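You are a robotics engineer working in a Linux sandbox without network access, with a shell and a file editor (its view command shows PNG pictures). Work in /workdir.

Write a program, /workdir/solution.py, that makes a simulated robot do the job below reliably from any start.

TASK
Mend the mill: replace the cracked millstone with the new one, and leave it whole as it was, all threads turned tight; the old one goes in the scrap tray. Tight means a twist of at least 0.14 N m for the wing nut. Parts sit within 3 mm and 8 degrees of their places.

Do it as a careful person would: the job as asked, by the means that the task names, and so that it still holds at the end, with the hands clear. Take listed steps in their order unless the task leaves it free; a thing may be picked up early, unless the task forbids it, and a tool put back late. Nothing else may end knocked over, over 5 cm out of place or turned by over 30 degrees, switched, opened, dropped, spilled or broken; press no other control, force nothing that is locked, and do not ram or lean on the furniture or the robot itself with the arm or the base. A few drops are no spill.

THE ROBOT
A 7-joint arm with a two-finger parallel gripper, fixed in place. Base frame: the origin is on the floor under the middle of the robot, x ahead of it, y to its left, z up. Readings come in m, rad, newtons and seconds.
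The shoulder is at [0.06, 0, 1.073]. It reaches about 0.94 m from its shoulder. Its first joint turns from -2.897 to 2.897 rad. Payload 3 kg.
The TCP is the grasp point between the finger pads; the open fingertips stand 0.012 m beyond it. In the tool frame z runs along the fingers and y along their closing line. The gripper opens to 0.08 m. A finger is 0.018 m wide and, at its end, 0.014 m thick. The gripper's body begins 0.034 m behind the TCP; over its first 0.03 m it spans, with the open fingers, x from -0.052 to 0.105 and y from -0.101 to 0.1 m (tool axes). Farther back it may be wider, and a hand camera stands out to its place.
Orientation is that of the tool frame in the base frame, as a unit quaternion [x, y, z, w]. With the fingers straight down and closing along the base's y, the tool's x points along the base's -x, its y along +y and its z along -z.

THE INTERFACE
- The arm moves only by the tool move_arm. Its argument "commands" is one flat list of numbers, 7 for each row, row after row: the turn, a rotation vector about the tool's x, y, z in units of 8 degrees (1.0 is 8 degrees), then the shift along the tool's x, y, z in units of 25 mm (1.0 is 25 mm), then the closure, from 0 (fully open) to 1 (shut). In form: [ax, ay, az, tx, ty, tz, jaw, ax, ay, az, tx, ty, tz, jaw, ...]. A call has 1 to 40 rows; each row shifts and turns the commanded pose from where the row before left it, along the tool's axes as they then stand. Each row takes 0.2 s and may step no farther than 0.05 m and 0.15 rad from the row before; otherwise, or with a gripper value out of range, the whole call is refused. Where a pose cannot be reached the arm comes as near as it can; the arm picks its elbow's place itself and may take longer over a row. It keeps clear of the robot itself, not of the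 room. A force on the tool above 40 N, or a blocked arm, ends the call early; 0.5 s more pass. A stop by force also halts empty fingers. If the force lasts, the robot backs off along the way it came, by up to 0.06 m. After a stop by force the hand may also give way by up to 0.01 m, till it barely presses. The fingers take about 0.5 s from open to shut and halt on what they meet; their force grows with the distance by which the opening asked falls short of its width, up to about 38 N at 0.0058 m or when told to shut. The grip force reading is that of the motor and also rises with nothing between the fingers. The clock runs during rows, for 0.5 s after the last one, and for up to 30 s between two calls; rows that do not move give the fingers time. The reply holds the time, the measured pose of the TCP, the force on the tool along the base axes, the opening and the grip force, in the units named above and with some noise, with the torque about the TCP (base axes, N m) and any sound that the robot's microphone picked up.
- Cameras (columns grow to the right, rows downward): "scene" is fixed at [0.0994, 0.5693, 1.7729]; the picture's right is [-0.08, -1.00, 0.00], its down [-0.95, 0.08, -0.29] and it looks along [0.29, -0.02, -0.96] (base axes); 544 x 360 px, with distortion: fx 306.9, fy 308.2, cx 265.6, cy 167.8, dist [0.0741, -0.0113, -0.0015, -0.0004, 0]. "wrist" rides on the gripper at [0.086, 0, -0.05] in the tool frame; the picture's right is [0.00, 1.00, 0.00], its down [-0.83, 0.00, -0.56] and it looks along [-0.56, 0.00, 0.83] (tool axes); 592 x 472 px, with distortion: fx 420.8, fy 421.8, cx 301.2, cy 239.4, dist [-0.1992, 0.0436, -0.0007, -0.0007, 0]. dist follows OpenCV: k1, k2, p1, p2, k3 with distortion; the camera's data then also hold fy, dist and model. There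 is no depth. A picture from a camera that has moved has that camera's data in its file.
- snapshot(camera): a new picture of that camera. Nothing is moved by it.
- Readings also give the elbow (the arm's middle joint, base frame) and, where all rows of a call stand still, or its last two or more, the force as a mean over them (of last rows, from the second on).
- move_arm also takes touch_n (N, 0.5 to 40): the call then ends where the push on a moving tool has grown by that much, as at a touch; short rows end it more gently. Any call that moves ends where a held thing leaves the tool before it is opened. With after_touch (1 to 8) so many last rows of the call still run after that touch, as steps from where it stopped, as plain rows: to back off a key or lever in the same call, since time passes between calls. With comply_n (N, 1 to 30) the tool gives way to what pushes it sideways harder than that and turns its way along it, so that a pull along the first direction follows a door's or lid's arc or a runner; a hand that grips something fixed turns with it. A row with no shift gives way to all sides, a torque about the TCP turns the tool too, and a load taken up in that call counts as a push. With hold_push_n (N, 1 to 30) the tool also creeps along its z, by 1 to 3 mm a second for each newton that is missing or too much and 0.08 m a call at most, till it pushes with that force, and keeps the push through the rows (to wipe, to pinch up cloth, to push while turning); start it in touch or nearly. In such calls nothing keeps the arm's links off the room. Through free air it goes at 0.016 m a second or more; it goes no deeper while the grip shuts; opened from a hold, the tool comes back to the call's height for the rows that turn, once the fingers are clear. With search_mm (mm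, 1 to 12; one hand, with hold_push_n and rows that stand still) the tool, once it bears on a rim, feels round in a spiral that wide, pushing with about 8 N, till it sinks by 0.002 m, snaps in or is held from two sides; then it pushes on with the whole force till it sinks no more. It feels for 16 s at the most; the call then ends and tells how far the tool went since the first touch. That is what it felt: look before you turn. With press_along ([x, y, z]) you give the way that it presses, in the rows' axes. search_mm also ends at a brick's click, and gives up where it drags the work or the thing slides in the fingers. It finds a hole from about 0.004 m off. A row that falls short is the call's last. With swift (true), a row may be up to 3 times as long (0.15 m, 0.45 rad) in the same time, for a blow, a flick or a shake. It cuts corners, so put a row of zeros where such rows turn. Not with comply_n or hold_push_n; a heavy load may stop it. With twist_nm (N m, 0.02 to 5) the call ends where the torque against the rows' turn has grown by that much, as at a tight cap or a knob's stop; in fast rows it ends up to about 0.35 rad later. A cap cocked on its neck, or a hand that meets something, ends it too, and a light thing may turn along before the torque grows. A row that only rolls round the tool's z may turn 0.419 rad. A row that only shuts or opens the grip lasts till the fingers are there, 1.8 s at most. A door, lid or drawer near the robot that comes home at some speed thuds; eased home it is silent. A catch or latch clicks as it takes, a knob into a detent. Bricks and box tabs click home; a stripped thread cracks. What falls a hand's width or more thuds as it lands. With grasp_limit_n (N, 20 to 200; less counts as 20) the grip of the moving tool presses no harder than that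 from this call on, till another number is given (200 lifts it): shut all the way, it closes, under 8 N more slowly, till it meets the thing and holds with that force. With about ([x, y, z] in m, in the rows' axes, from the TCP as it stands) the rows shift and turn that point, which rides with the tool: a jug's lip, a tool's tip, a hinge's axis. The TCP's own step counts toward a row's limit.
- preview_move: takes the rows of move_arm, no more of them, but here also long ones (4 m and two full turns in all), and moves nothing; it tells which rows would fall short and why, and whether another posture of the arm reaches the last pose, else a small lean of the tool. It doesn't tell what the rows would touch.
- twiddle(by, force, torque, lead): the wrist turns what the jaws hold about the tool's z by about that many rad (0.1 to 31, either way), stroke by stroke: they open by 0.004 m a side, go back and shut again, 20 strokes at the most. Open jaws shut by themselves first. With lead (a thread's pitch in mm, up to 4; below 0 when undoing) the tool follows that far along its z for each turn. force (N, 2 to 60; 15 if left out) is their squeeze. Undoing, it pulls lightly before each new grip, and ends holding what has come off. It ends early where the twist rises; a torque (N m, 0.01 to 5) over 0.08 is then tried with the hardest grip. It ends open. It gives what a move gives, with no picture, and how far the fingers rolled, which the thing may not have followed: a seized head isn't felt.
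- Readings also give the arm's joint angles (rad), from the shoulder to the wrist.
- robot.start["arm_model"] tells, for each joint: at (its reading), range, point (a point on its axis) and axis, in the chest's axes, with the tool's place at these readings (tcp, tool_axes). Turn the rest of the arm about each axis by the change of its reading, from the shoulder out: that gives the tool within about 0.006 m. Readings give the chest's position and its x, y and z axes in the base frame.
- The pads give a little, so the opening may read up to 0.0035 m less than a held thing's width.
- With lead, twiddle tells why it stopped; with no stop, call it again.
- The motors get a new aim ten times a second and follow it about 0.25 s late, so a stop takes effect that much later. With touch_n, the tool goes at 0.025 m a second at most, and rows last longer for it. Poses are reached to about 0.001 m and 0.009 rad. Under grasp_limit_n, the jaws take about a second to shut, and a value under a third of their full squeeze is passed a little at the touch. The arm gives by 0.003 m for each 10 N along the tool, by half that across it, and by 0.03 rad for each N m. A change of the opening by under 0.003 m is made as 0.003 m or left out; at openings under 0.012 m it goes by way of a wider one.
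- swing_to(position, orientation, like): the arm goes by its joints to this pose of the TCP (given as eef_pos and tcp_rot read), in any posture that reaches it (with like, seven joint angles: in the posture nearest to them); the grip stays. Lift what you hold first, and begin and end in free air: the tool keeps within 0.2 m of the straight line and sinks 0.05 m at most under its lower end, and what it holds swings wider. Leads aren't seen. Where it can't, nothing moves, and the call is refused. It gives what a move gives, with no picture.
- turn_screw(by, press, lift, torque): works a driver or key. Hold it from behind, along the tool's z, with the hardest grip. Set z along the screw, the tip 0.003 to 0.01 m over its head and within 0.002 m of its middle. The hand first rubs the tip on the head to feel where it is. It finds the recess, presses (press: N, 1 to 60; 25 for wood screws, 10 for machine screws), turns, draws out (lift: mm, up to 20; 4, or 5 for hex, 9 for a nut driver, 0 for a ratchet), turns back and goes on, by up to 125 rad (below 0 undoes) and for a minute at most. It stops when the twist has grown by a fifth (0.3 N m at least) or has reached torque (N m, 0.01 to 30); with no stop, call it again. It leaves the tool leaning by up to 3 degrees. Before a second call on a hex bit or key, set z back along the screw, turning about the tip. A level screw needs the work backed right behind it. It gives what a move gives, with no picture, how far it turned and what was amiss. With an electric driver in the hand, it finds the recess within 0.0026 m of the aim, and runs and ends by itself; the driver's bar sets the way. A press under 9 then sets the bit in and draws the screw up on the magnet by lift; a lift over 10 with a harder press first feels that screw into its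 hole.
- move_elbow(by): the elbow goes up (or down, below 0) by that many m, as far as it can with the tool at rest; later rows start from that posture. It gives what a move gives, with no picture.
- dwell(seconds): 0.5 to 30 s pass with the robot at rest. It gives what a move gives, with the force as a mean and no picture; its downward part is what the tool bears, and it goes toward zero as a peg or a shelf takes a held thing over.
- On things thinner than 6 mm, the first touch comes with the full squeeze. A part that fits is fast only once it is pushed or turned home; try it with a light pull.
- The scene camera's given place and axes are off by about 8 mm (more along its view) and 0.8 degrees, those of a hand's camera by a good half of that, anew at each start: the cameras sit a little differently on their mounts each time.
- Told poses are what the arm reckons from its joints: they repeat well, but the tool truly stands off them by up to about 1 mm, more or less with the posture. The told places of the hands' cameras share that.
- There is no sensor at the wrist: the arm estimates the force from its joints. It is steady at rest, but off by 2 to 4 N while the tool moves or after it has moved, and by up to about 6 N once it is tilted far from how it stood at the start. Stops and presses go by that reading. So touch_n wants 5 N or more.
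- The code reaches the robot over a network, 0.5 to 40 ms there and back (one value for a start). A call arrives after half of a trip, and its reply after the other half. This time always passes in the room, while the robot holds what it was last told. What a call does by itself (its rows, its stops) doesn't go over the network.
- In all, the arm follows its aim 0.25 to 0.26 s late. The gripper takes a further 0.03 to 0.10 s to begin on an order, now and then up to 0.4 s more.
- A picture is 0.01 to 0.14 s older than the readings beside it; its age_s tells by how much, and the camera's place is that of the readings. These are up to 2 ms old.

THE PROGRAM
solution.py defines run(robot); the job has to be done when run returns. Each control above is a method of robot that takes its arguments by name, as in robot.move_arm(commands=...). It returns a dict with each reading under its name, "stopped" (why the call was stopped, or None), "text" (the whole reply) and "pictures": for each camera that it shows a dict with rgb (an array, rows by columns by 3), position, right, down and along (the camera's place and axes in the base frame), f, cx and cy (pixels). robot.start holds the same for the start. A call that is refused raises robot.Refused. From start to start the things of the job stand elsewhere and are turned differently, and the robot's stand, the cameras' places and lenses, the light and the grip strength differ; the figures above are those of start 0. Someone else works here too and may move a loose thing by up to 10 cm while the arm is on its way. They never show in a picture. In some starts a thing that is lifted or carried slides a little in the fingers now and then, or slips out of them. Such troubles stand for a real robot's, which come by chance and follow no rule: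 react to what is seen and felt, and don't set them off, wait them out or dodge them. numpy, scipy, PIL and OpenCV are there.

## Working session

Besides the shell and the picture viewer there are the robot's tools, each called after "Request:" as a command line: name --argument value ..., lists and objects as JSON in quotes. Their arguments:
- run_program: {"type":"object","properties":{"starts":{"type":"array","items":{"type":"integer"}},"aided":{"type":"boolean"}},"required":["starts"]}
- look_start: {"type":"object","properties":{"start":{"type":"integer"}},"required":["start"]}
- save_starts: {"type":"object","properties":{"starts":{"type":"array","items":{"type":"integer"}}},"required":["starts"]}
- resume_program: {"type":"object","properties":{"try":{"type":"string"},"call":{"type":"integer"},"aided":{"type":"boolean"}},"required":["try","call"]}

Start 0 reads:
time_s: 0.0
eef_pos: [0.3706, 0.0727, 1.1338]
tcp_rot: [-0.001, 1.0, 0.0, 0.0]
wrist_force: [0.0, 0.0, 0.0]
moment: [0.0, 0.0, 0.0]
finger_gap: 0.0799
finger_force: 0.1
joint angles: [0.319, -0.775, -0.072, 2.595, -0.052, 1.319, 0.281]
elbow: [-0.092, -0.0571, 1.356]
chest position: [0.0, -0.0001, 1.0731]
chest axes: [[1.0, 0.0, 0.0], [0.0, 1.0, 0.0], [0.0, 0.0, 1.0]]
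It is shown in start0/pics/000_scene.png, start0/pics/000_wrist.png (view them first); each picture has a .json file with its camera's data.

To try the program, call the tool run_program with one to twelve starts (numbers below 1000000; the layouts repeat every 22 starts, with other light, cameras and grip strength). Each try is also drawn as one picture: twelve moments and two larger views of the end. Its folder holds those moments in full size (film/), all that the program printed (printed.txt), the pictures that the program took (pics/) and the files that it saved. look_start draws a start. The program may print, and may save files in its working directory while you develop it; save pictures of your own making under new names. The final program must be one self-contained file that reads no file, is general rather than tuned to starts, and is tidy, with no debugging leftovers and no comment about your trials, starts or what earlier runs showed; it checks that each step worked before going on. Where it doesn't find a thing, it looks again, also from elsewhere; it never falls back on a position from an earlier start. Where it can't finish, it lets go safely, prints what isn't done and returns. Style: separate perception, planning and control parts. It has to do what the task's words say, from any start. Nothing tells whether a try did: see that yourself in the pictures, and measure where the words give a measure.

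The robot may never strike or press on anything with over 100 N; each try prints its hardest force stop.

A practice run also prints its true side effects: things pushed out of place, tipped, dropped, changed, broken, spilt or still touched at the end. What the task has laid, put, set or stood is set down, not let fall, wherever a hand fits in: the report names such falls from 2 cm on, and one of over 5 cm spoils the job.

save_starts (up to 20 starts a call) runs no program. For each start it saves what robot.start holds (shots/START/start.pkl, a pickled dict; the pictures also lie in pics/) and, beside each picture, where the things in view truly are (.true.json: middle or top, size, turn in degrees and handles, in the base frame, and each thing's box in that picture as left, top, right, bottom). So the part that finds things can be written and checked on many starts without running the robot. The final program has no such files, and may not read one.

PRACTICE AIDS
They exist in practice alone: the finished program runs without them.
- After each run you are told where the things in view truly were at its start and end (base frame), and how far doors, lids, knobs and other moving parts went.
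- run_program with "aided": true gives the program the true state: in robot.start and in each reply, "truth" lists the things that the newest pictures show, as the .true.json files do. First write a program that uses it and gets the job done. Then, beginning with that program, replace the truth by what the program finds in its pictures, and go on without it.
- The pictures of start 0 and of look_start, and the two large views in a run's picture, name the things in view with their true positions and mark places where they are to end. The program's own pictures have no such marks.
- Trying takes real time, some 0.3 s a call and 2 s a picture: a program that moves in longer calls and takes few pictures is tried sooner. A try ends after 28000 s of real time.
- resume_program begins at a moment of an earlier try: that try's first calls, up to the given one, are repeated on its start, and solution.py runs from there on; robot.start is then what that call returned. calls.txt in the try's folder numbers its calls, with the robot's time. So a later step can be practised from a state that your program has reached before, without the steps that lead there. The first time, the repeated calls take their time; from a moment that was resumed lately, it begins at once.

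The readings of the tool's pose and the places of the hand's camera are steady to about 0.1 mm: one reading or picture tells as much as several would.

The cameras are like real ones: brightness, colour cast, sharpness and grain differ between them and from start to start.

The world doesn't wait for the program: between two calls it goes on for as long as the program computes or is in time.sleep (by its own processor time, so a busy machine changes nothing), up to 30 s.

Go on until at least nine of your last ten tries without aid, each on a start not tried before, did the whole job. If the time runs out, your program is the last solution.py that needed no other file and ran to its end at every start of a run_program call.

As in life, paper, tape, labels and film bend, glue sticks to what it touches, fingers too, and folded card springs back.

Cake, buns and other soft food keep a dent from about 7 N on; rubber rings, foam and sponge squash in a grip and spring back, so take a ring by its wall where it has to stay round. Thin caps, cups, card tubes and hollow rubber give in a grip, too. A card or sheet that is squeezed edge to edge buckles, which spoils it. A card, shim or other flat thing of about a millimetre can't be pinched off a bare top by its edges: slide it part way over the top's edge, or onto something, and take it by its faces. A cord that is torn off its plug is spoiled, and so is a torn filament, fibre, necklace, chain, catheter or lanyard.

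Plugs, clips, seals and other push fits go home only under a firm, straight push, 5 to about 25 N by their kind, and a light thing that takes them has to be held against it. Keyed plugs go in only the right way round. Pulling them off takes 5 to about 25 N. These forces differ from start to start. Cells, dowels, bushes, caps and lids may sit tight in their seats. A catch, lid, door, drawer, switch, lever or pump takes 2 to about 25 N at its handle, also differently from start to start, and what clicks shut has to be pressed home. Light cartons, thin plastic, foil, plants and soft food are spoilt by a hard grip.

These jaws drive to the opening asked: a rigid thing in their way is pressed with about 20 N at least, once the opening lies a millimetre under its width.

```bash
cd /workdir; ls -laR . | head -50; cat start0/pics/*.json; nproc; python3 -V; pip list 2>/dev/null
```

```text
.:
total 16
drwxr-xr-x  4 agent agent 4096 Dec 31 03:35 .
drwxr-xr-x 22 root  root  4096 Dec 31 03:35 ..
drwxr-xr-x  2 agent agent 4096 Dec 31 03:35 pics
drwxr-xr-x  3 agent agent 4096 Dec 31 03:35 start0

./pics:
total 8
drwxr-xr-x 2 agent agent 4096 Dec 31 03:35 .
drwxr-xr-x 4 agent agent 4096 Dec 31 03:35 ..

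./start0:
total 12
drwxr-xr-x 3 agent agent 4096 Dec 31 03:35 .
drwxr-xr-x 4 agent agent 4096 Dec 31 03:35 ..
drwxr-xr-x 2 agent agent 4096 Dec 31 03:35 pics

./start0/pics:
total 616
drwxr-xr-x 2 agent agent   4096 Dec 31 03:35 .
drwxr-xr-x 3 agent agent   4096 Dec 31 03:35 ..
-rw-r--r-- 1 agent agent    275 Jan  1  1970 000_scene.json
-rw-r--r-- 1 agent agent 310572 Jan  1  1970 000_scene.png
-rw-r--r-- 1 agent agent    275 Jan  1  1970 000_wrist.json
-rw-r--r-- 1 agent agent 301177 Jan  1  1970 000_wrist.png
{"position": [0.0994, 0.5693, 1.7729], "right": [-0.0822, -0.9966, 0.0], "down": [-0.9538, 0.0787, -0.29], "along": [0.289, -0.0238, -0.957], "f": 306.9, "cx": 265.6, "cy": 167.8, "fy": 308.2, "dist": [0.0741, -0.0113, -0.0015, -0.0004, 0], "model": "radial", "age_s": 0.039}{"position": [0.2839, 0.0722, 1.1833], "right": [-0.0012, 1.0, 0.0007], "down": [0.8278, 0.0006, 0.5611], "along": [0.5611, 0.0013, -0.8278], "f": 420.8, "cx": 301.2, "cy": 239.4, "fy": 421.8, "dist": [-0.1992, 0.0436, -0.0007, -0.0007, 0], "model": "radial", "age_s": 0.021}2
Python 3.13.15
```

View /workdir/start0/pics/000_scene.png

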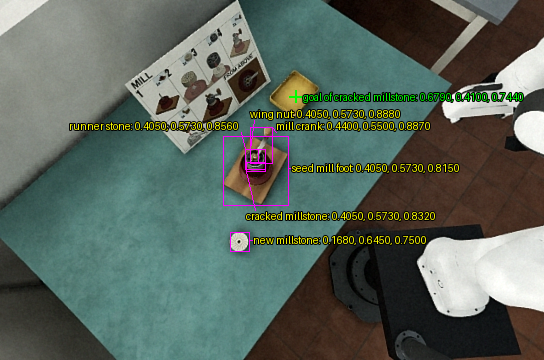

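View /workdir/start0/pics/000_wrist.png

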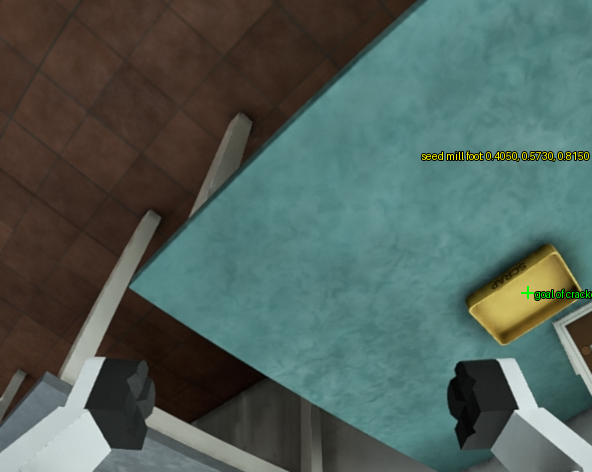

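Request:
save_starts --starts '[0,1,2,3,4,5,6,7,8,9,10,11,12,13,14,15,16,17,18,19]'

```text
shots/0: start.pkl, pics/000_scene.true.json, pics/000_wrist.true.json
shots/1: start.pkl, pics/000_scene.true.json, pics/000_wrist.true.json
shots/2: start.pkl, pics/000_scene.true.json, pics/000_wrist.true.json
shots/3: start.pkl, pics/000_scene.true.json, pics/000_wrist.true.json
shots/4: start.pkl, pics/000_scene.true.json, pics/000_wrist.true.json
shots/5: start.pkl, pics/000_scene.true.json, pics/000_wrist.true.json
shots/6: start.pkl, pics/000_scene.true.json, pics/000_wrist.true.json
shots/7: start.pkl, pics/000_scene.true.json, pics/000_wrist.true.json
shots/8: start.pkl, pics/000_scene.true.json, pics/000_wrist.true.json
shots/9: start.pkl, pics/000_scene.true.json, pics/000_wrist.true.json
shots/10: start.pkl, pics/000_scene.true.json, pics/000_wrist.true.json
shots/11: start.pkl, pics/000_scene.true.json, pics/000_wrist.true.json
shots/12: start.pkl, pics/000_scene.true.json, pics/000_wrist.true.json
shots/13: start.pkl, pics/000_scene.true.json, pics/000_wrist.true.json
shots/14: start.pkl, pics/000_scene.true.json, pics/000_wrist.true.json
shots/15: start.pkl, pics/000_scene.true.json, pics/000_wrist.true.json
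shots/16: start.pkl, pics/000_scene.true.json, pics/000_wrist.true.json
shots/17: start.pkl, pics/000_scene.true.json, pics/000_wrist.true.json
shots/18: start.pkl, pics/000_scene.true.json, pics/000_wrist.true.json
shots/19: start.pkl, pics/000_scene.true.json, pics/000_wrist.true.json
```

Request:
look_start --start 1

```text
time_s: 0.0
eef_pos: [0.059, 0.3804, 1.0705]
tcp_rot: [0.0, 1.0, 0.002, -0.001]
wrist_force: [0.0, 0.0, 0.0]
moment: [0.0, 0.0, 0.0]
finger_gap: 0.08
finger_force: 0.1
joint angles: [1.25, -0.543, 0.298, 2.585, 0.175, 1.084, 1.428]
elbow: [0.0069, -0.0829, 1.384]
chest position: [-0.0001, 0.0001, 1.073]
chest axes: [[1.0, 0.0002, 0.0], [-0.0002, 1.0, 0.0], [0.0, 0.0, 1.0]]
pictures: runs/002_start1/pics/000_scene.png, runs/002_start1/pics/000_wrist.png
```

```bash
cd /workdir; ls -R shots/0 runs; cat shots/0/pics/000_scene.true.json; echo; cat shots/0/pics/000_wrist.true.json; python3 -c "
import pickle
d=pickle.load(open('shots/0/start.pkl','rb'))
for k,v in d.items():
    if k=='pictures':
        for c,p in v.items(): print(c,{a:(b if a!='rgb' else b.shape) for a,b in p.items()})
    else: print(k,v)
"; python3 -c "import cv2,scipy,numpy;print(cv2.__version__,scipy.__version__,numpy.__version__)"; free -g
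```

```text
runs:
002_start1

runs/002_start1:
pics

runs/002_start1/pics:
000_scene.json
000_scene.png
000_wrist.json
000_wrist.png

shots/0:
pics
start.pkl

shots/0/pics:
000_scene.json
000_scene.png
000_scene.true.json
000_wrist.json
000_wrist.png
000_wrist.true.json
{"time_s": 0.0, "things": [{"name": "seed mill foot", "centre": [0.405, 0.573, 0.815], "size": [0.2, 0.15, 0.15], "yaw": -33.0, "tilt": 0, "foot_top_z": [0.74, 0.89], "box": [223, 136, 288, 205]}, {"name": "new millstone", "centre": [0.168, 0.645, 0.75], "size": [0.058, 0.06, 0.02], "yaw": 131.0, "tilt": 0, "foot_top_z": [0.74, 0.76], "box": [230, 232, 249, 251]}, {"name": "runner stone", "centre": [0.405, 0.573, 0.856], "size": [0.058, 0.057, 0.028], "yaw": -33.0, "tilt": 0, "foot_top_z": [0.842, 0.87], "box": [245, 149, 265, 169]}, {"name": "mill crank", "centre": [0.44, 0.55, 0.887], "size": [0.111, 0.029, 0.048], "yaw": -33.0, "tilt": 2, "foot_top_z": [0.862, 0.913], "box": [250, 127, 272, 163]}, {"name": "wing nut", "centre": [0.405, 0.573, 0.888], "size": [0.041, 0.018, 0.024], "yaw": -33.0, "tilt": 0, "foot_top_z": [0.876, 0.901], "box": [250, 149, 258, 162]}, {"name": "cracked millstone", "centre": [0.405, 0.573, 0.832], "size": [0.058, 0.06, 0.02], "yaw": -33.0, "tilt": 0, "foot_top_z": [0.822, 0.842], "box": [246, 162, 265, 171]}, {"name": "scrap tray", "top": [0.679, 0.41, 0.744], "size": [0.144, 0.114], "yaw": -45.0}]}
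{"time_s": 0.0, "things": [{"name": "seed mill foot", "centre": [0.405, 0.573, 0.815], "size": [0.2, 0.15, 0.15], "yaw": -33.0, "tilt": 0, "foot_top_z": [0.74, 0.89], "box": [602, 134, 621, 173]}, {"name": "new millstone", "centre": [0.168, 0.645, 0.75], "size": [0.058, 0.06, 0.02], "yaw": 131.0, "tilt": 0, "foot_top_z": [0.74, 0.76]}, {"name": "runner stone", "centre": [0.405, 0.573, 0.856], "size": [0.058, 0.057, 0.028], "yaw": -33.0, "tilt": 0, "foot_top_z": [0.842, 0.87]}, {"name": "mill crank", "centre": [0.44, 0.55, 0.887], "size": [0.111, 0.029, 0.048], "yaw": -33.0, "tilt": 2, "foot_top_z": [0.862, 0.913]}, {"name": "wing nut", "centre": [0.405, 0.573, 0.888], "size": [0.041, 0.018, 0.024], "yaw": -33.0, "tilt": 0, "foot_top_z": [0.876, 0.901]}, {"name": "cracked millstone", "centre": [0.405, 0.573, 0.832], "size": [0.058, 0.06, 0.02], "yaw": -33.0, "tilt": 0, "foot_top_z": [0.822, 0.842]}, {"name": "scrap tray", "top": [0.679, 0.41, 0.744], "size": [0.144, 0.114], "yaw": -45.0}]}stopped None
text time_s: 0.0
eef_pos: [0.3706, 0.0727, 1.1338]
tcp_rot: [-0.001, 1.0, 0.0, 0.0]
wrist_force: [0.0, 0.0, 0.0]
moment: [0.0, 0.0, 0.0]
finger_gap: 0.0799
finger_force: 0.1
joint angles: [0.319, -0.775, -0.072, 2.595, -0.052, 1.319, 0.281]
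elbow: [-0.092, -0.0571, 1.356]
chest position: [0.0, -0.0001, 1.0731]
chest axes: [[1.0, 0.0, 0.0], [0.0, 1.0, 0.0], [0.0, 0.0, 1.0]]
time_s 0.0
eef_pos [0.3706, 0.0727, 1.1338]
tcp_rot [-0.001, 1.0, 0.0, 0.0]
wrist_force [0.0, 0.0, 0.0]
moment [0.0, 0.0, 0.0]
finger_gap 0.0799
finger_force 0.1
joint angles [0.319, -0.775, -0.072, 2.595, -0.052, 1.319, 0.281]
elbow [-0.092, -0.0571, 1.356]
chest position [0.0, -0.0001, 1.0731]
chest axes [[1.0, 0.0, 0.0], [0.0, 1.0, 0.0], [0.0, 0.0, 1.0]]
scene {'position': array([0.0994, 0.5693, 1.7729]), 'right': array([-0.0822, -0.9966,  0.    ]), 'down': array([-0.9538,  0.0787, -0.29  ]), 'along': array([ 0.289 , -0.0238, -0.957 ]), 'f': 306.9, 'cx': 265.6, 'cy': 167.8, 'fy': 308.2, 'dist': array([ 0.0741, -0.0113, -0.0015, -0.0004,  0.    ]), 'model': 'radial', 'age_s': 0.039, 'rgb': (360, 544, 3)}
wrist {'position': array([0.2839, 0.0722, 1.1833]), 'right': array([-1.2e-03,  1.0e+00,  7.0e-04]), 'down': array([8.278e-01, 6.000e-04, 5.611e-01]), 'along': array([ 0.5611,  0.0013, -0.8278]), 'f': 420.8, 'cx': 301.2, 'cy': 239.4, 'fy': 421.8, 'dist': array([-0.1992,  0.0436, -0.0007, -0.0007,  0.    ]), 'model': 'radial', 'age_s': 0.021, 'rgb': (472, 592, 3)}
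arm_model {'at': [0.3194, -0.77458, -0.07103, 2.59565, -0.05166, 1.31982, 0.28047], 'range': [[-2.86234, 2.86234], [-1.72788, 1.72788], [-2.86234, 2.86234], [0.10472, 3.03687], [-2.86234, 2.86234], [-0.57596, 3.12414], [-3.64774, 2.07694]], 'point': [[0.06, 0.0, 0.0], [0.06, 0.0, 0.0], [-0.1498, -0.0694, 0.2258], [-0.0922, -0.0565, 0.2834], [0.286, 0.0484, 0.2678], [0.286, 0.0484, 0.2678], [0.3705, 0.0728, 0.1608]], 'axis': [[0.0, 0.0, 1.0], [-0.3141, 0.9494, 0.0], [-0.6641, -0.2197, 0.7147], [-0.2651, 0.963, 0.0497], [0.9305, 0.269, -0.2485], [-0.2778, 0.9607, -0.0003], [-0.0001, -0.0003, -1.0]], 'slides': [False, False, False, False, False, False, False], 'tcp': [0.3705, 0.0728, 0.0608], 'tool_axes': [[-1.0, -0.0009, 0.0001], [-0.0009, 1.0, -0.0003], [-0.0001, -0.0003, -1.0]]}
4.12.0 1.16.1 2.3.5
               total        used        free      shared  buff/cache   available
Mem:               3           0           3           0           0           3
Swap:              0           0           0
```

View /workdir/runs/002_start1/pics/000_scene.png

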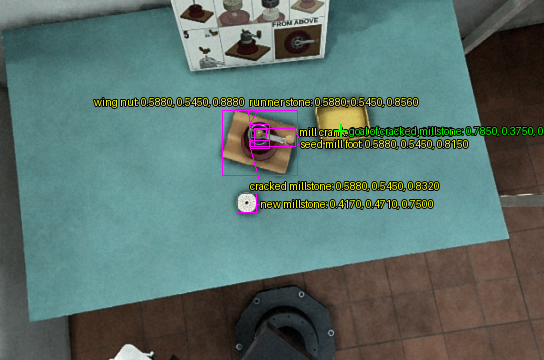

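```bash
cd /workdir; mkdir -p dev; cat > dev/mont.py <<'E'
import pickle,json,numpy as np,cv2,glob
ims=[]
for s in range(20):
    d=pickle.load(open(f'shots/{s}/start.pkl','rb'))
    im=d['pictures']['scene']['rgb'].copy()
    print(s,im.shape,d['pictures']['wrist']['rgb'].shape,'eef',d['eef_pos'],'cam',d['pictures']['scene']['position'],d['pictures']['scene']['along'],d['pictures']['scene']['f'],d['pictures']['wrist']['f'])
    t=json.load(open(f'shots/{s}/pics/000_scene.true.json'))
    for x in t['things']:
        print('    ',x['name'],x.get('centre',x.get('top')),x['size'],x['yaw'],x.get('tilt'),x.get('foot_top_z'))
    im=cv2.resize(im,(544,360))
    cv2.putText(im,str(s),(5,20),0,0.7,(255,0,0),2)
    ims.append(im)
for k in range(0,20,12):
    a=ims[k:k+12]
    while len(a)<12:a.append(np.zeros_like(a[0]))
    cv2.imwrite(f'dev/m{k}.png',np.vstack([np.hstack(a[i:i+3]) for i in range(0,12,3)])[:,:,::-1])
E
python3 dev/mont.py
```

```text
0 (360, 544, 3) (472, 592, 3) eef [0.3706, 0.0727, 1.1338] cam [0.0994 0.5693 1.7729] [ 0.289  -0.0238 -0.957 ] 306.9 420.8
     seed mill foot [0.405, 0.573, 0.815] [0.2, 0.15, 0.15] -33.0 0 [0.74, 0.89]
     new millstone [0.168, 0.645, 0.75] [0.058, 0.06, 0.02] 131.0 0 [0.74, 0.76]
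     runner stone [0.405, 0.573, 0.856] [0.058, 0.057, 0.028] -33.0 0 [0.842, 0.87]
     mill crank [0.44, 0.55, 0.887] [0.111, 0.029, 0.048] -33.0 2 [0.862, 0.913]
     wing nut [0.405, 0.573, 0.888] [0.041, 0.018, 0.024] -33.0 0 [0.876, 0.901]
     cracked millstone [0.405, 0.573, 0.832] [0.058, 0.06, 0.02] -33.0 0 [0.822, 0.842]
     scrap tray [0.679, 0.41, 0.744] [0.144, 0.114] -45.0 None None
1 (360, 544, 3) (472, 592, 3) eef [0.059, 0.3804, 1.0705] cam [0.4377 0.414  1.8758] [ 0.0992  0.0724 -0.9924] 367.3 420.8
     seed mill foot [0.588, 0.545, 0.815] [0.2, 0.15, 0.15] -70.0 0 [0.74, 0.89]
     new millstone [0.417, 0.471, 0.75] [0.058, 0.06, 0.02] 19.0 0 [0.74, 0.76]
     runner stone [0.588, 0.545, 0.856] [0.058, 0.057, 0.028] -70.0 0 [0.842, 0.87]
     mill crank [0.603, 0.506, 0.887] [0.111, 0.029, 0.048] -70.0 2 [0.862, 0.913]
     wing nut [0.588, 0.545, 0.888] [0.041, 0.018, 0.024] -70.0 0 [0.876, 0.901]
     cracked millstone [0.588, 0.545, 0.832] [0.058, 0.06, 0.02] -70.0 0 [0.822, 0.842]
     scrap tray [0.785, 0.375, 0.744] [0.144, 0.114] -45.0 None None
2 (360, 544, 3) (472, 592, 3) eef [0.5158, 0.1316, 1.1508] cam [ 0.3611 -0.3272  1.6895] [ 0.2308  0.2698 -0.9348] 413.0 420.8
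     seed mill foot [0.691, -0.045, 0.815] [0.2, 0.15, 0.15] -23.0 0 [0.74, 0.89]
     new millstone [0.6, 0.109, 0.75] [0.058, 0.06, 0.02] 90.0 0 [0.74, 0.76]
     runner stone [0.691, -0.045, 0.856] [0.058, 0.057, 0.028] -23.0 0 [0.842, 0.87]
     mill crank [0.73, -0.061, 0.887] [0.111, 0.029, 0.048] -23.0 2 [0.862, 0.913]
     wing nut [0.691, -0.045, 0.888] [0.041, 0.018, 0.024] -23.0 0 [0.876, 0.901]
     cracked millstone [0.691, -0.045, 0.832] [0.058, 0.06, 0.02] -23.0 0 [0.822, 0.842]
     scrap tray [0.67, -0.34, 0.744] [0.144, 0.114] -90.0 None None
3 (360, 544, 3) (472, 592, 3) eef [0.3165, 0.4616, 1.0843] cam [0.2535 0.1458 1.737 ] [ 0.2747  0.3511 -0.8951] 503.3 420.8
     seed mill foot [0.5, 0.505, 0.815] [0.2, 0.15, 0.15] 19.0 0 [0.74, 0.89]
     new millstone [0.226, 0.505, 0.75] [0.058, 0.06, 0.02] -65.0 0 [0.74, 0.76]
     runner stone [0.5, 0.505, 0.856] [0.058, 0.057, 0.028] 19.0 0 [0.842, 0.87]
     mill crank [0.54, 0.518, 0.887] [0.111, 0.029, 0.048] 19.0 2 [0.862, 0.913]
     wing nut [0.5, 0.505, 0.888] [0.041, 0.018, 0.024] 19.0 0 [0.876, 0.901]
     cracked millstone [0.5, 0.505, 0.832] [0.058, 0.06, 0.02] 19.0 0 [0.822, 0.842]
     scrap tray [0.679, 0.339, 0.744] [0.144, 0.114] -45.0 None None
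4 (360, 544, 3) (472, 592, 3) eef [0.3898, 0.129, 1.0561] cam [0.185  0.3292 1.7347] [ 0.4231  0.1723 -0.8896] 503.3 420.8
     seed mill foot [0.454, 0.696, 0.815] [0.2, 0.15, 0.15] -26.0 0 [0.74, 0.89]
     new millstone [0.52, 0.505, 0.75] [0.058, 0.06, 0.02] -23.0 0 [0.74, 0.76]
     runner stone [0.454, 0.696, 0.856] [0.058, 0.057, 0.028] -26.0 0 [0.842, 0.87]
     mill crank [0.491, 0.678, 0.887] [0.111, 0.029, 0.048] -26.0 2 [0.862, 0.913]
     wing nut [0.454, 0.696, 0.888] [0.041, 0.018, 0.024] -26.0 0 [0.876, 0.901]
     cracked millstone [0.454, 0.696, 0.832] [0.058, 0.06, 0.02] -26.0 0 [0.822, 0.842]
     scrap tray [0.749, 0.34, 0.744] [0.144, 0.114] -45.0 None None
5 (360, 544, 3) (472, 592, 3) eef [0.5009, -0.0682, 1.0753] cam [0.3926 0.3462 1.8219] [ 0.2198  0.1118 -0.9691] 445.6 420.8
     seed mill foot [0.741, 0.37, 0.815] [0.2, 0.15, 0.15] -78.0 0 [0.74, 0.89]
     new millstone [0.555, 0.643, 0.75] [0.058, 0.06, 0.02] 118.0 0 [0.74, 0.76]
     runner stone [0.741, 0.37, 0.856] [0.058, 0.057, 0.028] -78.0 0 [0.842, 0.87]
     mill crank [0.75, 0.329, 0.887] [0.111, 0.029, 0.048] -78.0 2 [0.862, 0.913]
     wing nut [0.741, 0.37, 0.888] [0.041, 0.018, 0.024] -78.0 0 [0.876, 0.901]
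     cracked millstone [0.741, 0.37, 0.832] [0.058, 0.06, 0.02] -78.0 0 [0.822, 0.842]
     scrap tray [0.67, 0.16, 0.744] [0.144, 0.114] -90.0 None None
     scrap tray [0.67, 0.16, 0.752] [0.15, 0.12, 0.025] -90.0 0 [0.74, 0.765]
6 (360, 544, 3) (472, 592, 3) eef [0.3527, 0.3471, 1.1187] cam [0.4508 0.0111 1.8096] [ 0.2052  0.0033 -0.9787] 380.3 420.8
     seed mill foot [0.765, 0.05, 0.815] [0.2, 0.15, 0.15] -89.0 0 [0.74, 0.89]
     new millstone [0.564, 0.172, 0.75] [0.058, 0.06, 0.02] -165.0 0 [0.74, 0.76]
     runner stone [0.765, 0.05, 0.856] [0.058, 0.057, 0.028] -89.0 0 [0.842, 0.87]
     mill crank [0.766, 0.008, 0.887] [0.111, 0.029, 0.048] -89.0 2 [0.862, 0.913]
     wing nut [0.765, 0.05, 0.888] [0.041, 0.018, 0.024] -89.0 0 [0.876, 0.901]
     cracked millstone [0.765, 0.05, 0.832] [0.058, 0.06, 0.02] -89.0 0 [0.822, 0.842]
     scrap tray [0.67, -0.19, 0.744] [0.144, 0.114] -90.0 None None
7 (360, 544, 3) (472, 592, 3) eef [0.4339, 0.208, 1.0723] cam [ 0.405  -0.1903  1.7577] [ 0.3211  0.1863 -0.9285] 427.5 420.8
     seed mill foot [0.659, -0.001, 0.815] [0.2, 0.15, 0.15] -128.0 0 [0.74, 0.89]
     new millstone [0.853, 0.245, 0.75] [0.058, 0.06, 0.02] 55.0 0 [0.74, 0.76]
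     runner stone [0.659, -0.001, 0.856] [0.058, 0.057, 0.028] -128.0 0 [0.842, 0.87]
     mill crank [0.634, -0.034, 0.887] [0.111, 0.029, 0.048] -128.0 2 [0.862, 0.913]
     wing nut [0.659, -0.001, 0.888] [0.041, 0.018, 0.024] -128.0 0 [0.876, 0.901]
     cracked millstone [0.659, -0.001, 0.832] [0.058, 0.06, 0.02] -128.0 0 [0.822, 0.842]
     scrap tray [0.77, -0.24, 0.744] [0.144, 0.114] -90.0 None None
8 (360, 544, 3) (472, 592, 3) eef [0.3636, -0.3029, 1.1055] cam [ 0.2099 -0.0313  1.7598] [ 0.406   0.1141 -0.9067] 465.9 420.8
     seed mill foot [0.765, -0.109, 0.815] [0.2, 0.15, 0.15] -87.0 0 [0.74, 0.89]
     new millstone [0.481, 0.23, 0.75] [0.058, 0.06, 0.02] -72.0 0 [0.74, 0.76]
     runner stone [0.765, -0.109, 0.856] [0.058, 0.057, 0.028] -87.0 0 [0.842, 0.87]
     mill crank [0.768, -0.151, 0.887] [0.111, 0.029, 0.048] -87.0 2 [0.862, 0.913]
     wing nut [0.765, -0.109, 0.888] [0.041, 0.018, 0.024] -87.0 0 [0.876, 0.901]
     cracked millstone [0.765, -0.109, 0.832] [0.058, 0.06, 0.02] -87.0 0 [0.822, 0.842]
     scrap tray [0.586, 0.024, 0.744] [0.144, 0.114] 95.0 None None
9 (360, 544, 3) (472, 592, 3) eef [0.3888, -0.2903, 1.0523] cam [ 0.4207 -0.0991  1.7812] [ 0.2263  0.053  -0.9726] 415.7 420.8
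     seed mill foot [0.577, -0.018, 0.815] [0.2, 0.15, 0.15] -51.0 0 [0.74, 0.89]
     new millstone [0.742, 0.203, 0.75] [0.058, 0.06, 0.02] 59.0 0 [0.74, 0.76]
     runner stone [0.577, -0.018, 0.856] [0.058, 0.057, 0.028] -51.0 0 [0.842, 0.87]
     mill crank [0.604, -0.05, 0.887] [0.111, 0.029, 0.048] -51.0 2 [0.862, 0.913]
     wing nut [0.577, -0.018, 0.888] [0.041, 0.018, 0.024] -51.0 0 [0.876, 0.901]
     cracked millstone [0.577, -0.018, 0.832] [0.058, 0.06, 0.02] -51.0 0 [0.822, 0.842]
     scrap tray [0.77, -0.24, 0.744] [0.144, 0.114] -90.0 None None
10 (360, 544, 3) (472, 592, 3) eef [0.5187, -0.0376, 1.1376] cam [0.1633 0.4205 1.765 ] [ 0.4074 -0.0963 -0.9082] 466.8 420.8
     seed mill foot [0.497, 0.44, 0.815] [0.2, 0.15, 0.15] -54.0 0 [0.74, 0.89]
     new millstone [0.49, 0.715, 0.75] [0.058, 0.06, 0.02] 39.0 0 [0.74, 0.76]
     runner stone [0.497, 0.44, 0.856] [0.058, 0.057, 0.028] -54.0 0 [0.842, 0.87]
     mill crank [0.521, 0.406, 0.887] [0.111, 0.029, 0.048] -54.0 2 [0.862, 0.913]
     wing nut [0.497, 0.44, 0.888] [0.041, 0.018, 0.024] -54.0 0 [0.876, 0.901]
     cracked millstone [0.497, 0.44, 0.832] [0.058, 0.06, 0.02] -54.0 0 [0.822, 0.842]
     scrap tray [0.785, 0.304, 0.744] [0.144, 0.114] -45.0 None None
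11 (360, 544, 3) (472, 592, 3) eef [0.4673, -0.0068, 1.0908] cam [ 0.4941 -0.3696  1.7009] [ 0.0984  0.2636 -0.9596] 379.9 420.8
     seed mill foot [0.549, -0.055, 0.815] [0.2, 0.15, 0.15] -85.0 0 [0.74, 0.89]
     new millstone [0.647, 0.106, 0.75] [0.058, 0.06, 0.02] -176.0 0 [0.74, 0.76]
     runner stone [0.549, -0.055, 0.856] [0.058, 0.057, 0.028] -85.0 0 [0.842, 0.87]
     mill crank [0.552, -0.097, 0.887] [0.111, 0.029, 0.048] -85.0 2 [0.862, 0.913]
     wing nut [0.549, -0.055, 0.888] [0.041, 0.018, 0.024] -85.0 0 [0.876, 0.901]
     cracked millstone [0.549, -0.055, 0.832] [0.058, 0.06, 0.02] -85.0 0 [0.822, 0.842]
     scrap tray [0.67, -0.34, 0.744] [0.144, 0.114] -90.0 None None
12 (360, 544, 3) (472, 592, 3) eef [0.3503, 0.3357, 1.095] cam [ 0.0261 -0.4796  1.3975] [ 0.5804  0.5884 -0.563 ] 497.6 420.8
     seed mill foot [0.624, -0.007, 0.815] [0.2, 0.15, 0.15] -73.0 0 [0.74, 0.89]
     new millstone [0.58, 0.202, 0.75] [0.058, 0.06, 0.02] 64.0 0 [0.74, 0.76]
     runner stone [0.624, -0.007, 0.856] [0.058, 0.057, 0.028] -73.0 0 [0.842, 0.87]
     mill crank [0.637, -0.047, 0.887] [0.111, 0.029, 0.048] -73.0 2 [0.862, 0.913]
     wing nut [0.624, -0.007, 0.888] [0.041, 0.018, 0.024] -73.0 0 [0.876, 0.901]
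     cracked millstone [0.624, -0.007, 0.832] [0.058, 0.06, 0.02] -73.0 0 [0.822, 0.842]
     scrap tray [0.67, -0.24, 0.744] [0.144, 0.114] -90.0 None None
13 (360, 544, 3) (472, 592, 3) eef [0.376, 0.0517, 1.1155] cam [0.2306 0.2065 1.7512] [ 0.2503  0.3255 -0.9118] 503.3 420.8
     seed mill foot [0.519, 0.456, 0.815] [0.2, 0.15, 0.15] -66.0 0 [0.74, 0.89]
     new millstone [0.318, 0.696, 0.75] [0.058, 0.06, 0.02] -99.0 0 [0.74, 0.76]
     runner stone [0.519, 0.456, 0.856] [0.058, 0.057, 0.028] -66.0 0 [0.842, 0.87]
     mill crank [0.536, 0.417, 0.887] [0.111, 0.029, 0.048] -66.0 2 [0.862, 0.913]
     wing nut [0.519, 0.456, 0.888] [0.041, 0.018, 0.024] -66.0 0 [0.876, 0.901]
     cracked millstone [0.519, 0.456, 0.832] [0.058, 0.06, 0.02] -66.0 0 [0.822, 0.842]
     scrap tray [0.75, 0.339, 0.744] [0.144, 0.114] -45.0 None None
14 (360, 544, 3) (472, 592, 3) eef [0.2993, 0.4104, 1.1545] cam [0.4443 0.2738 1.7929] [ 0.0667  0.2135 -0.9747] 435.0 420.8
     seed mill foot [0.527, 0.572, 0.815] [0.2, 0.15, 0.15] -76.0 0 [0.74, 0.89]
     new millstone [0.302, 0.519, 0.75] [0.058, 0.06, 0.02] 79.0 0 [0.74, 0.76]
     runner stone [0.527, 0.572, 0.856] [0.058, 0.057, 0.028] -76.0 0 [0.842, 0.87]
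     mill crank [0.537, 0.531, 0.887] [0.111, 0.029, 0.048] -76.0 2 [0.862, 0.913]
     wing nut [0.527, 0.572, 0.888] [0.041, 0.018, 0.024] -76.0 0 [0.876, 0.901]
     cracked millstone [0.527, 0.572, 0.832] [0.058, 0.06, 0.02] -76.0 0 [0.822, 0.842]
     scrap tray [0.679, 0.34, 0.744] [0.144, 0.114] -45.0 None None
15 (360, 544, 3) (472, 592, 3) eef [0.1363, 0.4482, 1.1365] cam [-0.0391  0.6079  1.5996] [ 0.6645 -0.0883 -0.7421] 502.6 420.8
     seed mill foot [0.614, 0.548, 0.815] [0.2, 0.15, 0.15] -31.0 0 [0.74, 0.89]
     new millstone [0.415, 0.669, 0.75] [0.058, 0.06, 0.02] -178.0 0 [0.74, 0.76]
     runner stone [0.614, 0.548, 0.856] [0.058, 0.057, 0.028] -31.0 0 [0.842, 0.87]
     mill crank [0.649, 0.526, 0.887] [0.111, 0.029, 0.048] -31.0 2 [0.862, 0.913]
     wing nut [0.614, 0.548, 0.888] [0.041, 0.018, 0.024] -31.0 0 [0.876, 0.901]
     cracked millstone [0.614, 0.548, 0.832] [0.058, 0.06, 0.02] -31.0 0 [0.822, 0.842]
     scrap tray [0.785, 0.375, 0.744] [0.144, 0.114] -45.0 None None
16 (360, 544, 3) (472, 592, 3) eef [0.3352, 0.2011, 1.1241] cam [0.25   0.4233 1.7501] [ 0.2324  0.0288 -0.9722] 375.5 420.8
     seed mill foot [0.551, 0.527, 0.815] [0.2, 0.15, 0.15] -69.0 0 [0.74, 0.89]
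     new millstone [0.304, 0.677, 0.75] [0.058, 0.06, 0.02] 20.0 0 [0.74, 0.76]
     runner stone [0.551, 0.527, 0.856] [0.058, 0.057, 0.028] -69.0 0 [0.842, 0.87]
     mill crank [0.566, 0.488, 0.887] [0.111, 0.029, 0.048] -69.0 2 [0.862, 0.913]
     wing nut [0.551, 0.527, 0.888] [0.041, 0.018, 0.024] -69.0 0 [0.876, 0.901]
     cracked millstone [0.551, 0.527, 0.832] [0.058, 0.06, 0.02] -69.0 0 [0.822, 0.842]
     scrap tray [0.75, 0.339, 0.744] [0.144, 0.114] -45.0 None None
17 (360, 544, 3) (472, 592, 3) eef [0.3522, 0.2915, 1.0911] cam [ 0.3725 -0.1513  1.7555] [ 0.1516  0.2125 -0.9653] 395.7 420.8
     seed mill foot [0.626, 0.089, 0.815] [0.2, 0.15, 0.15] -106.0 0 [0.74, 0.89]
     new millstone [0.491, 0.271, 0.75] [0.058, 0.06, 0.02] -30.0 0 [0.74, 0.76]
     runner stone [0.626, 0.089, 0.856] [0.058, 0.057, 0.028] -106.0 0 [0.842, 0.87]
     mill crank [0.614, 0.049, 0.887] [0.111, 0.029, 0.048] -106.0 2 [0.862, 0.913]
     wing nut [0.626, 0.089, 0.888] [0.041, 0.018, 0.024] -106.0 0 [0.876, 0.901]
     cracked millstone [0.626, 0.089, 0.832] [0.058, 0.06, 0.02] -106.0 0 [0.822, 0.842]
     scrap tray [0.67, -0.24, 0.744] [0.144, 0.114] -90.0 None None
18 (360, 544, 3) (472, 592, 3) eef [0.3216, -0.2911, 1.1229] cam [ 0.284  -0.0059  1.764 ] [ 0.3527 -0.0027 -0.9357] 472.2 420.8
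     seed mill foot [0.758, 0.057, 0.815] [0.2, 0.15, 0.15] -93.0 0 [0.74, 0.89]
     new millstone [0.576, 0.209, 0.75] [0.058, 0.06, 0.02] 128.0 0 [0.74, 0.76]
     runner stone [0.758, 0.057, 0.856] [0.058, 0.057, 0.028] -93.0 0 [0.842, 0.87]
     mill crank [0.756, 0.015, 0.887] [0.111, 0.029, 0.048] -93.0 2 [0.862, 0.913]
     wing nut [0.758, 0.057, 0.888] [0.041, 0.018, 0.024] -93.0 0 [0.876, 0.901]
     cracked millstone [0.758, 0.057, 0.832] [0.058, 0.06, 0.02] -93.0 0 [0.822, 0.842]
     scrap tray [0.67, -0.19, 0.744] [0.144, 0.114] -90.0 None None
19 (360, 544, 3) (472, 592, 3) eef [0.519, 0.0376, 1.0852] cam [0.4231 0.7273 1.382 ] [ 0.1779 -0.8108 -0.5576] 449.9 420.8
     seed mill foot [0.589, 0.002, 0.815] [0.2, 0.15, 0.15] -21.0 0 [0.74, 0.89]
     new millstone [0.539, 0.226, 0.75] [0.058, 0.06, 0.02] 97.0 0 [0.74, 0.76]
     runner stone [0.589, 0.002, 0.856] [0.058, 0.057, 0.028] -21.0 0 [0.842, 0.87]
     mill crank [0.628, -0.013, 0.887] [0.111, 0.029, 0.048] -21.0 2 [0.862, 0.913]
     wing nut [0.589, 0.002, 0.888] [0.041, 0.018, 0.024] -21.0 0 [0.876, 0.901]
     cracked millstone [0.589, 0.002, 0.832] [0.058, 0.06, 0.02] -21.0 0 [0.822, 0.842]
     scrap tray [0.67, -0.24, 0.744] [0.144, 0.114] -90.0 None None
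```

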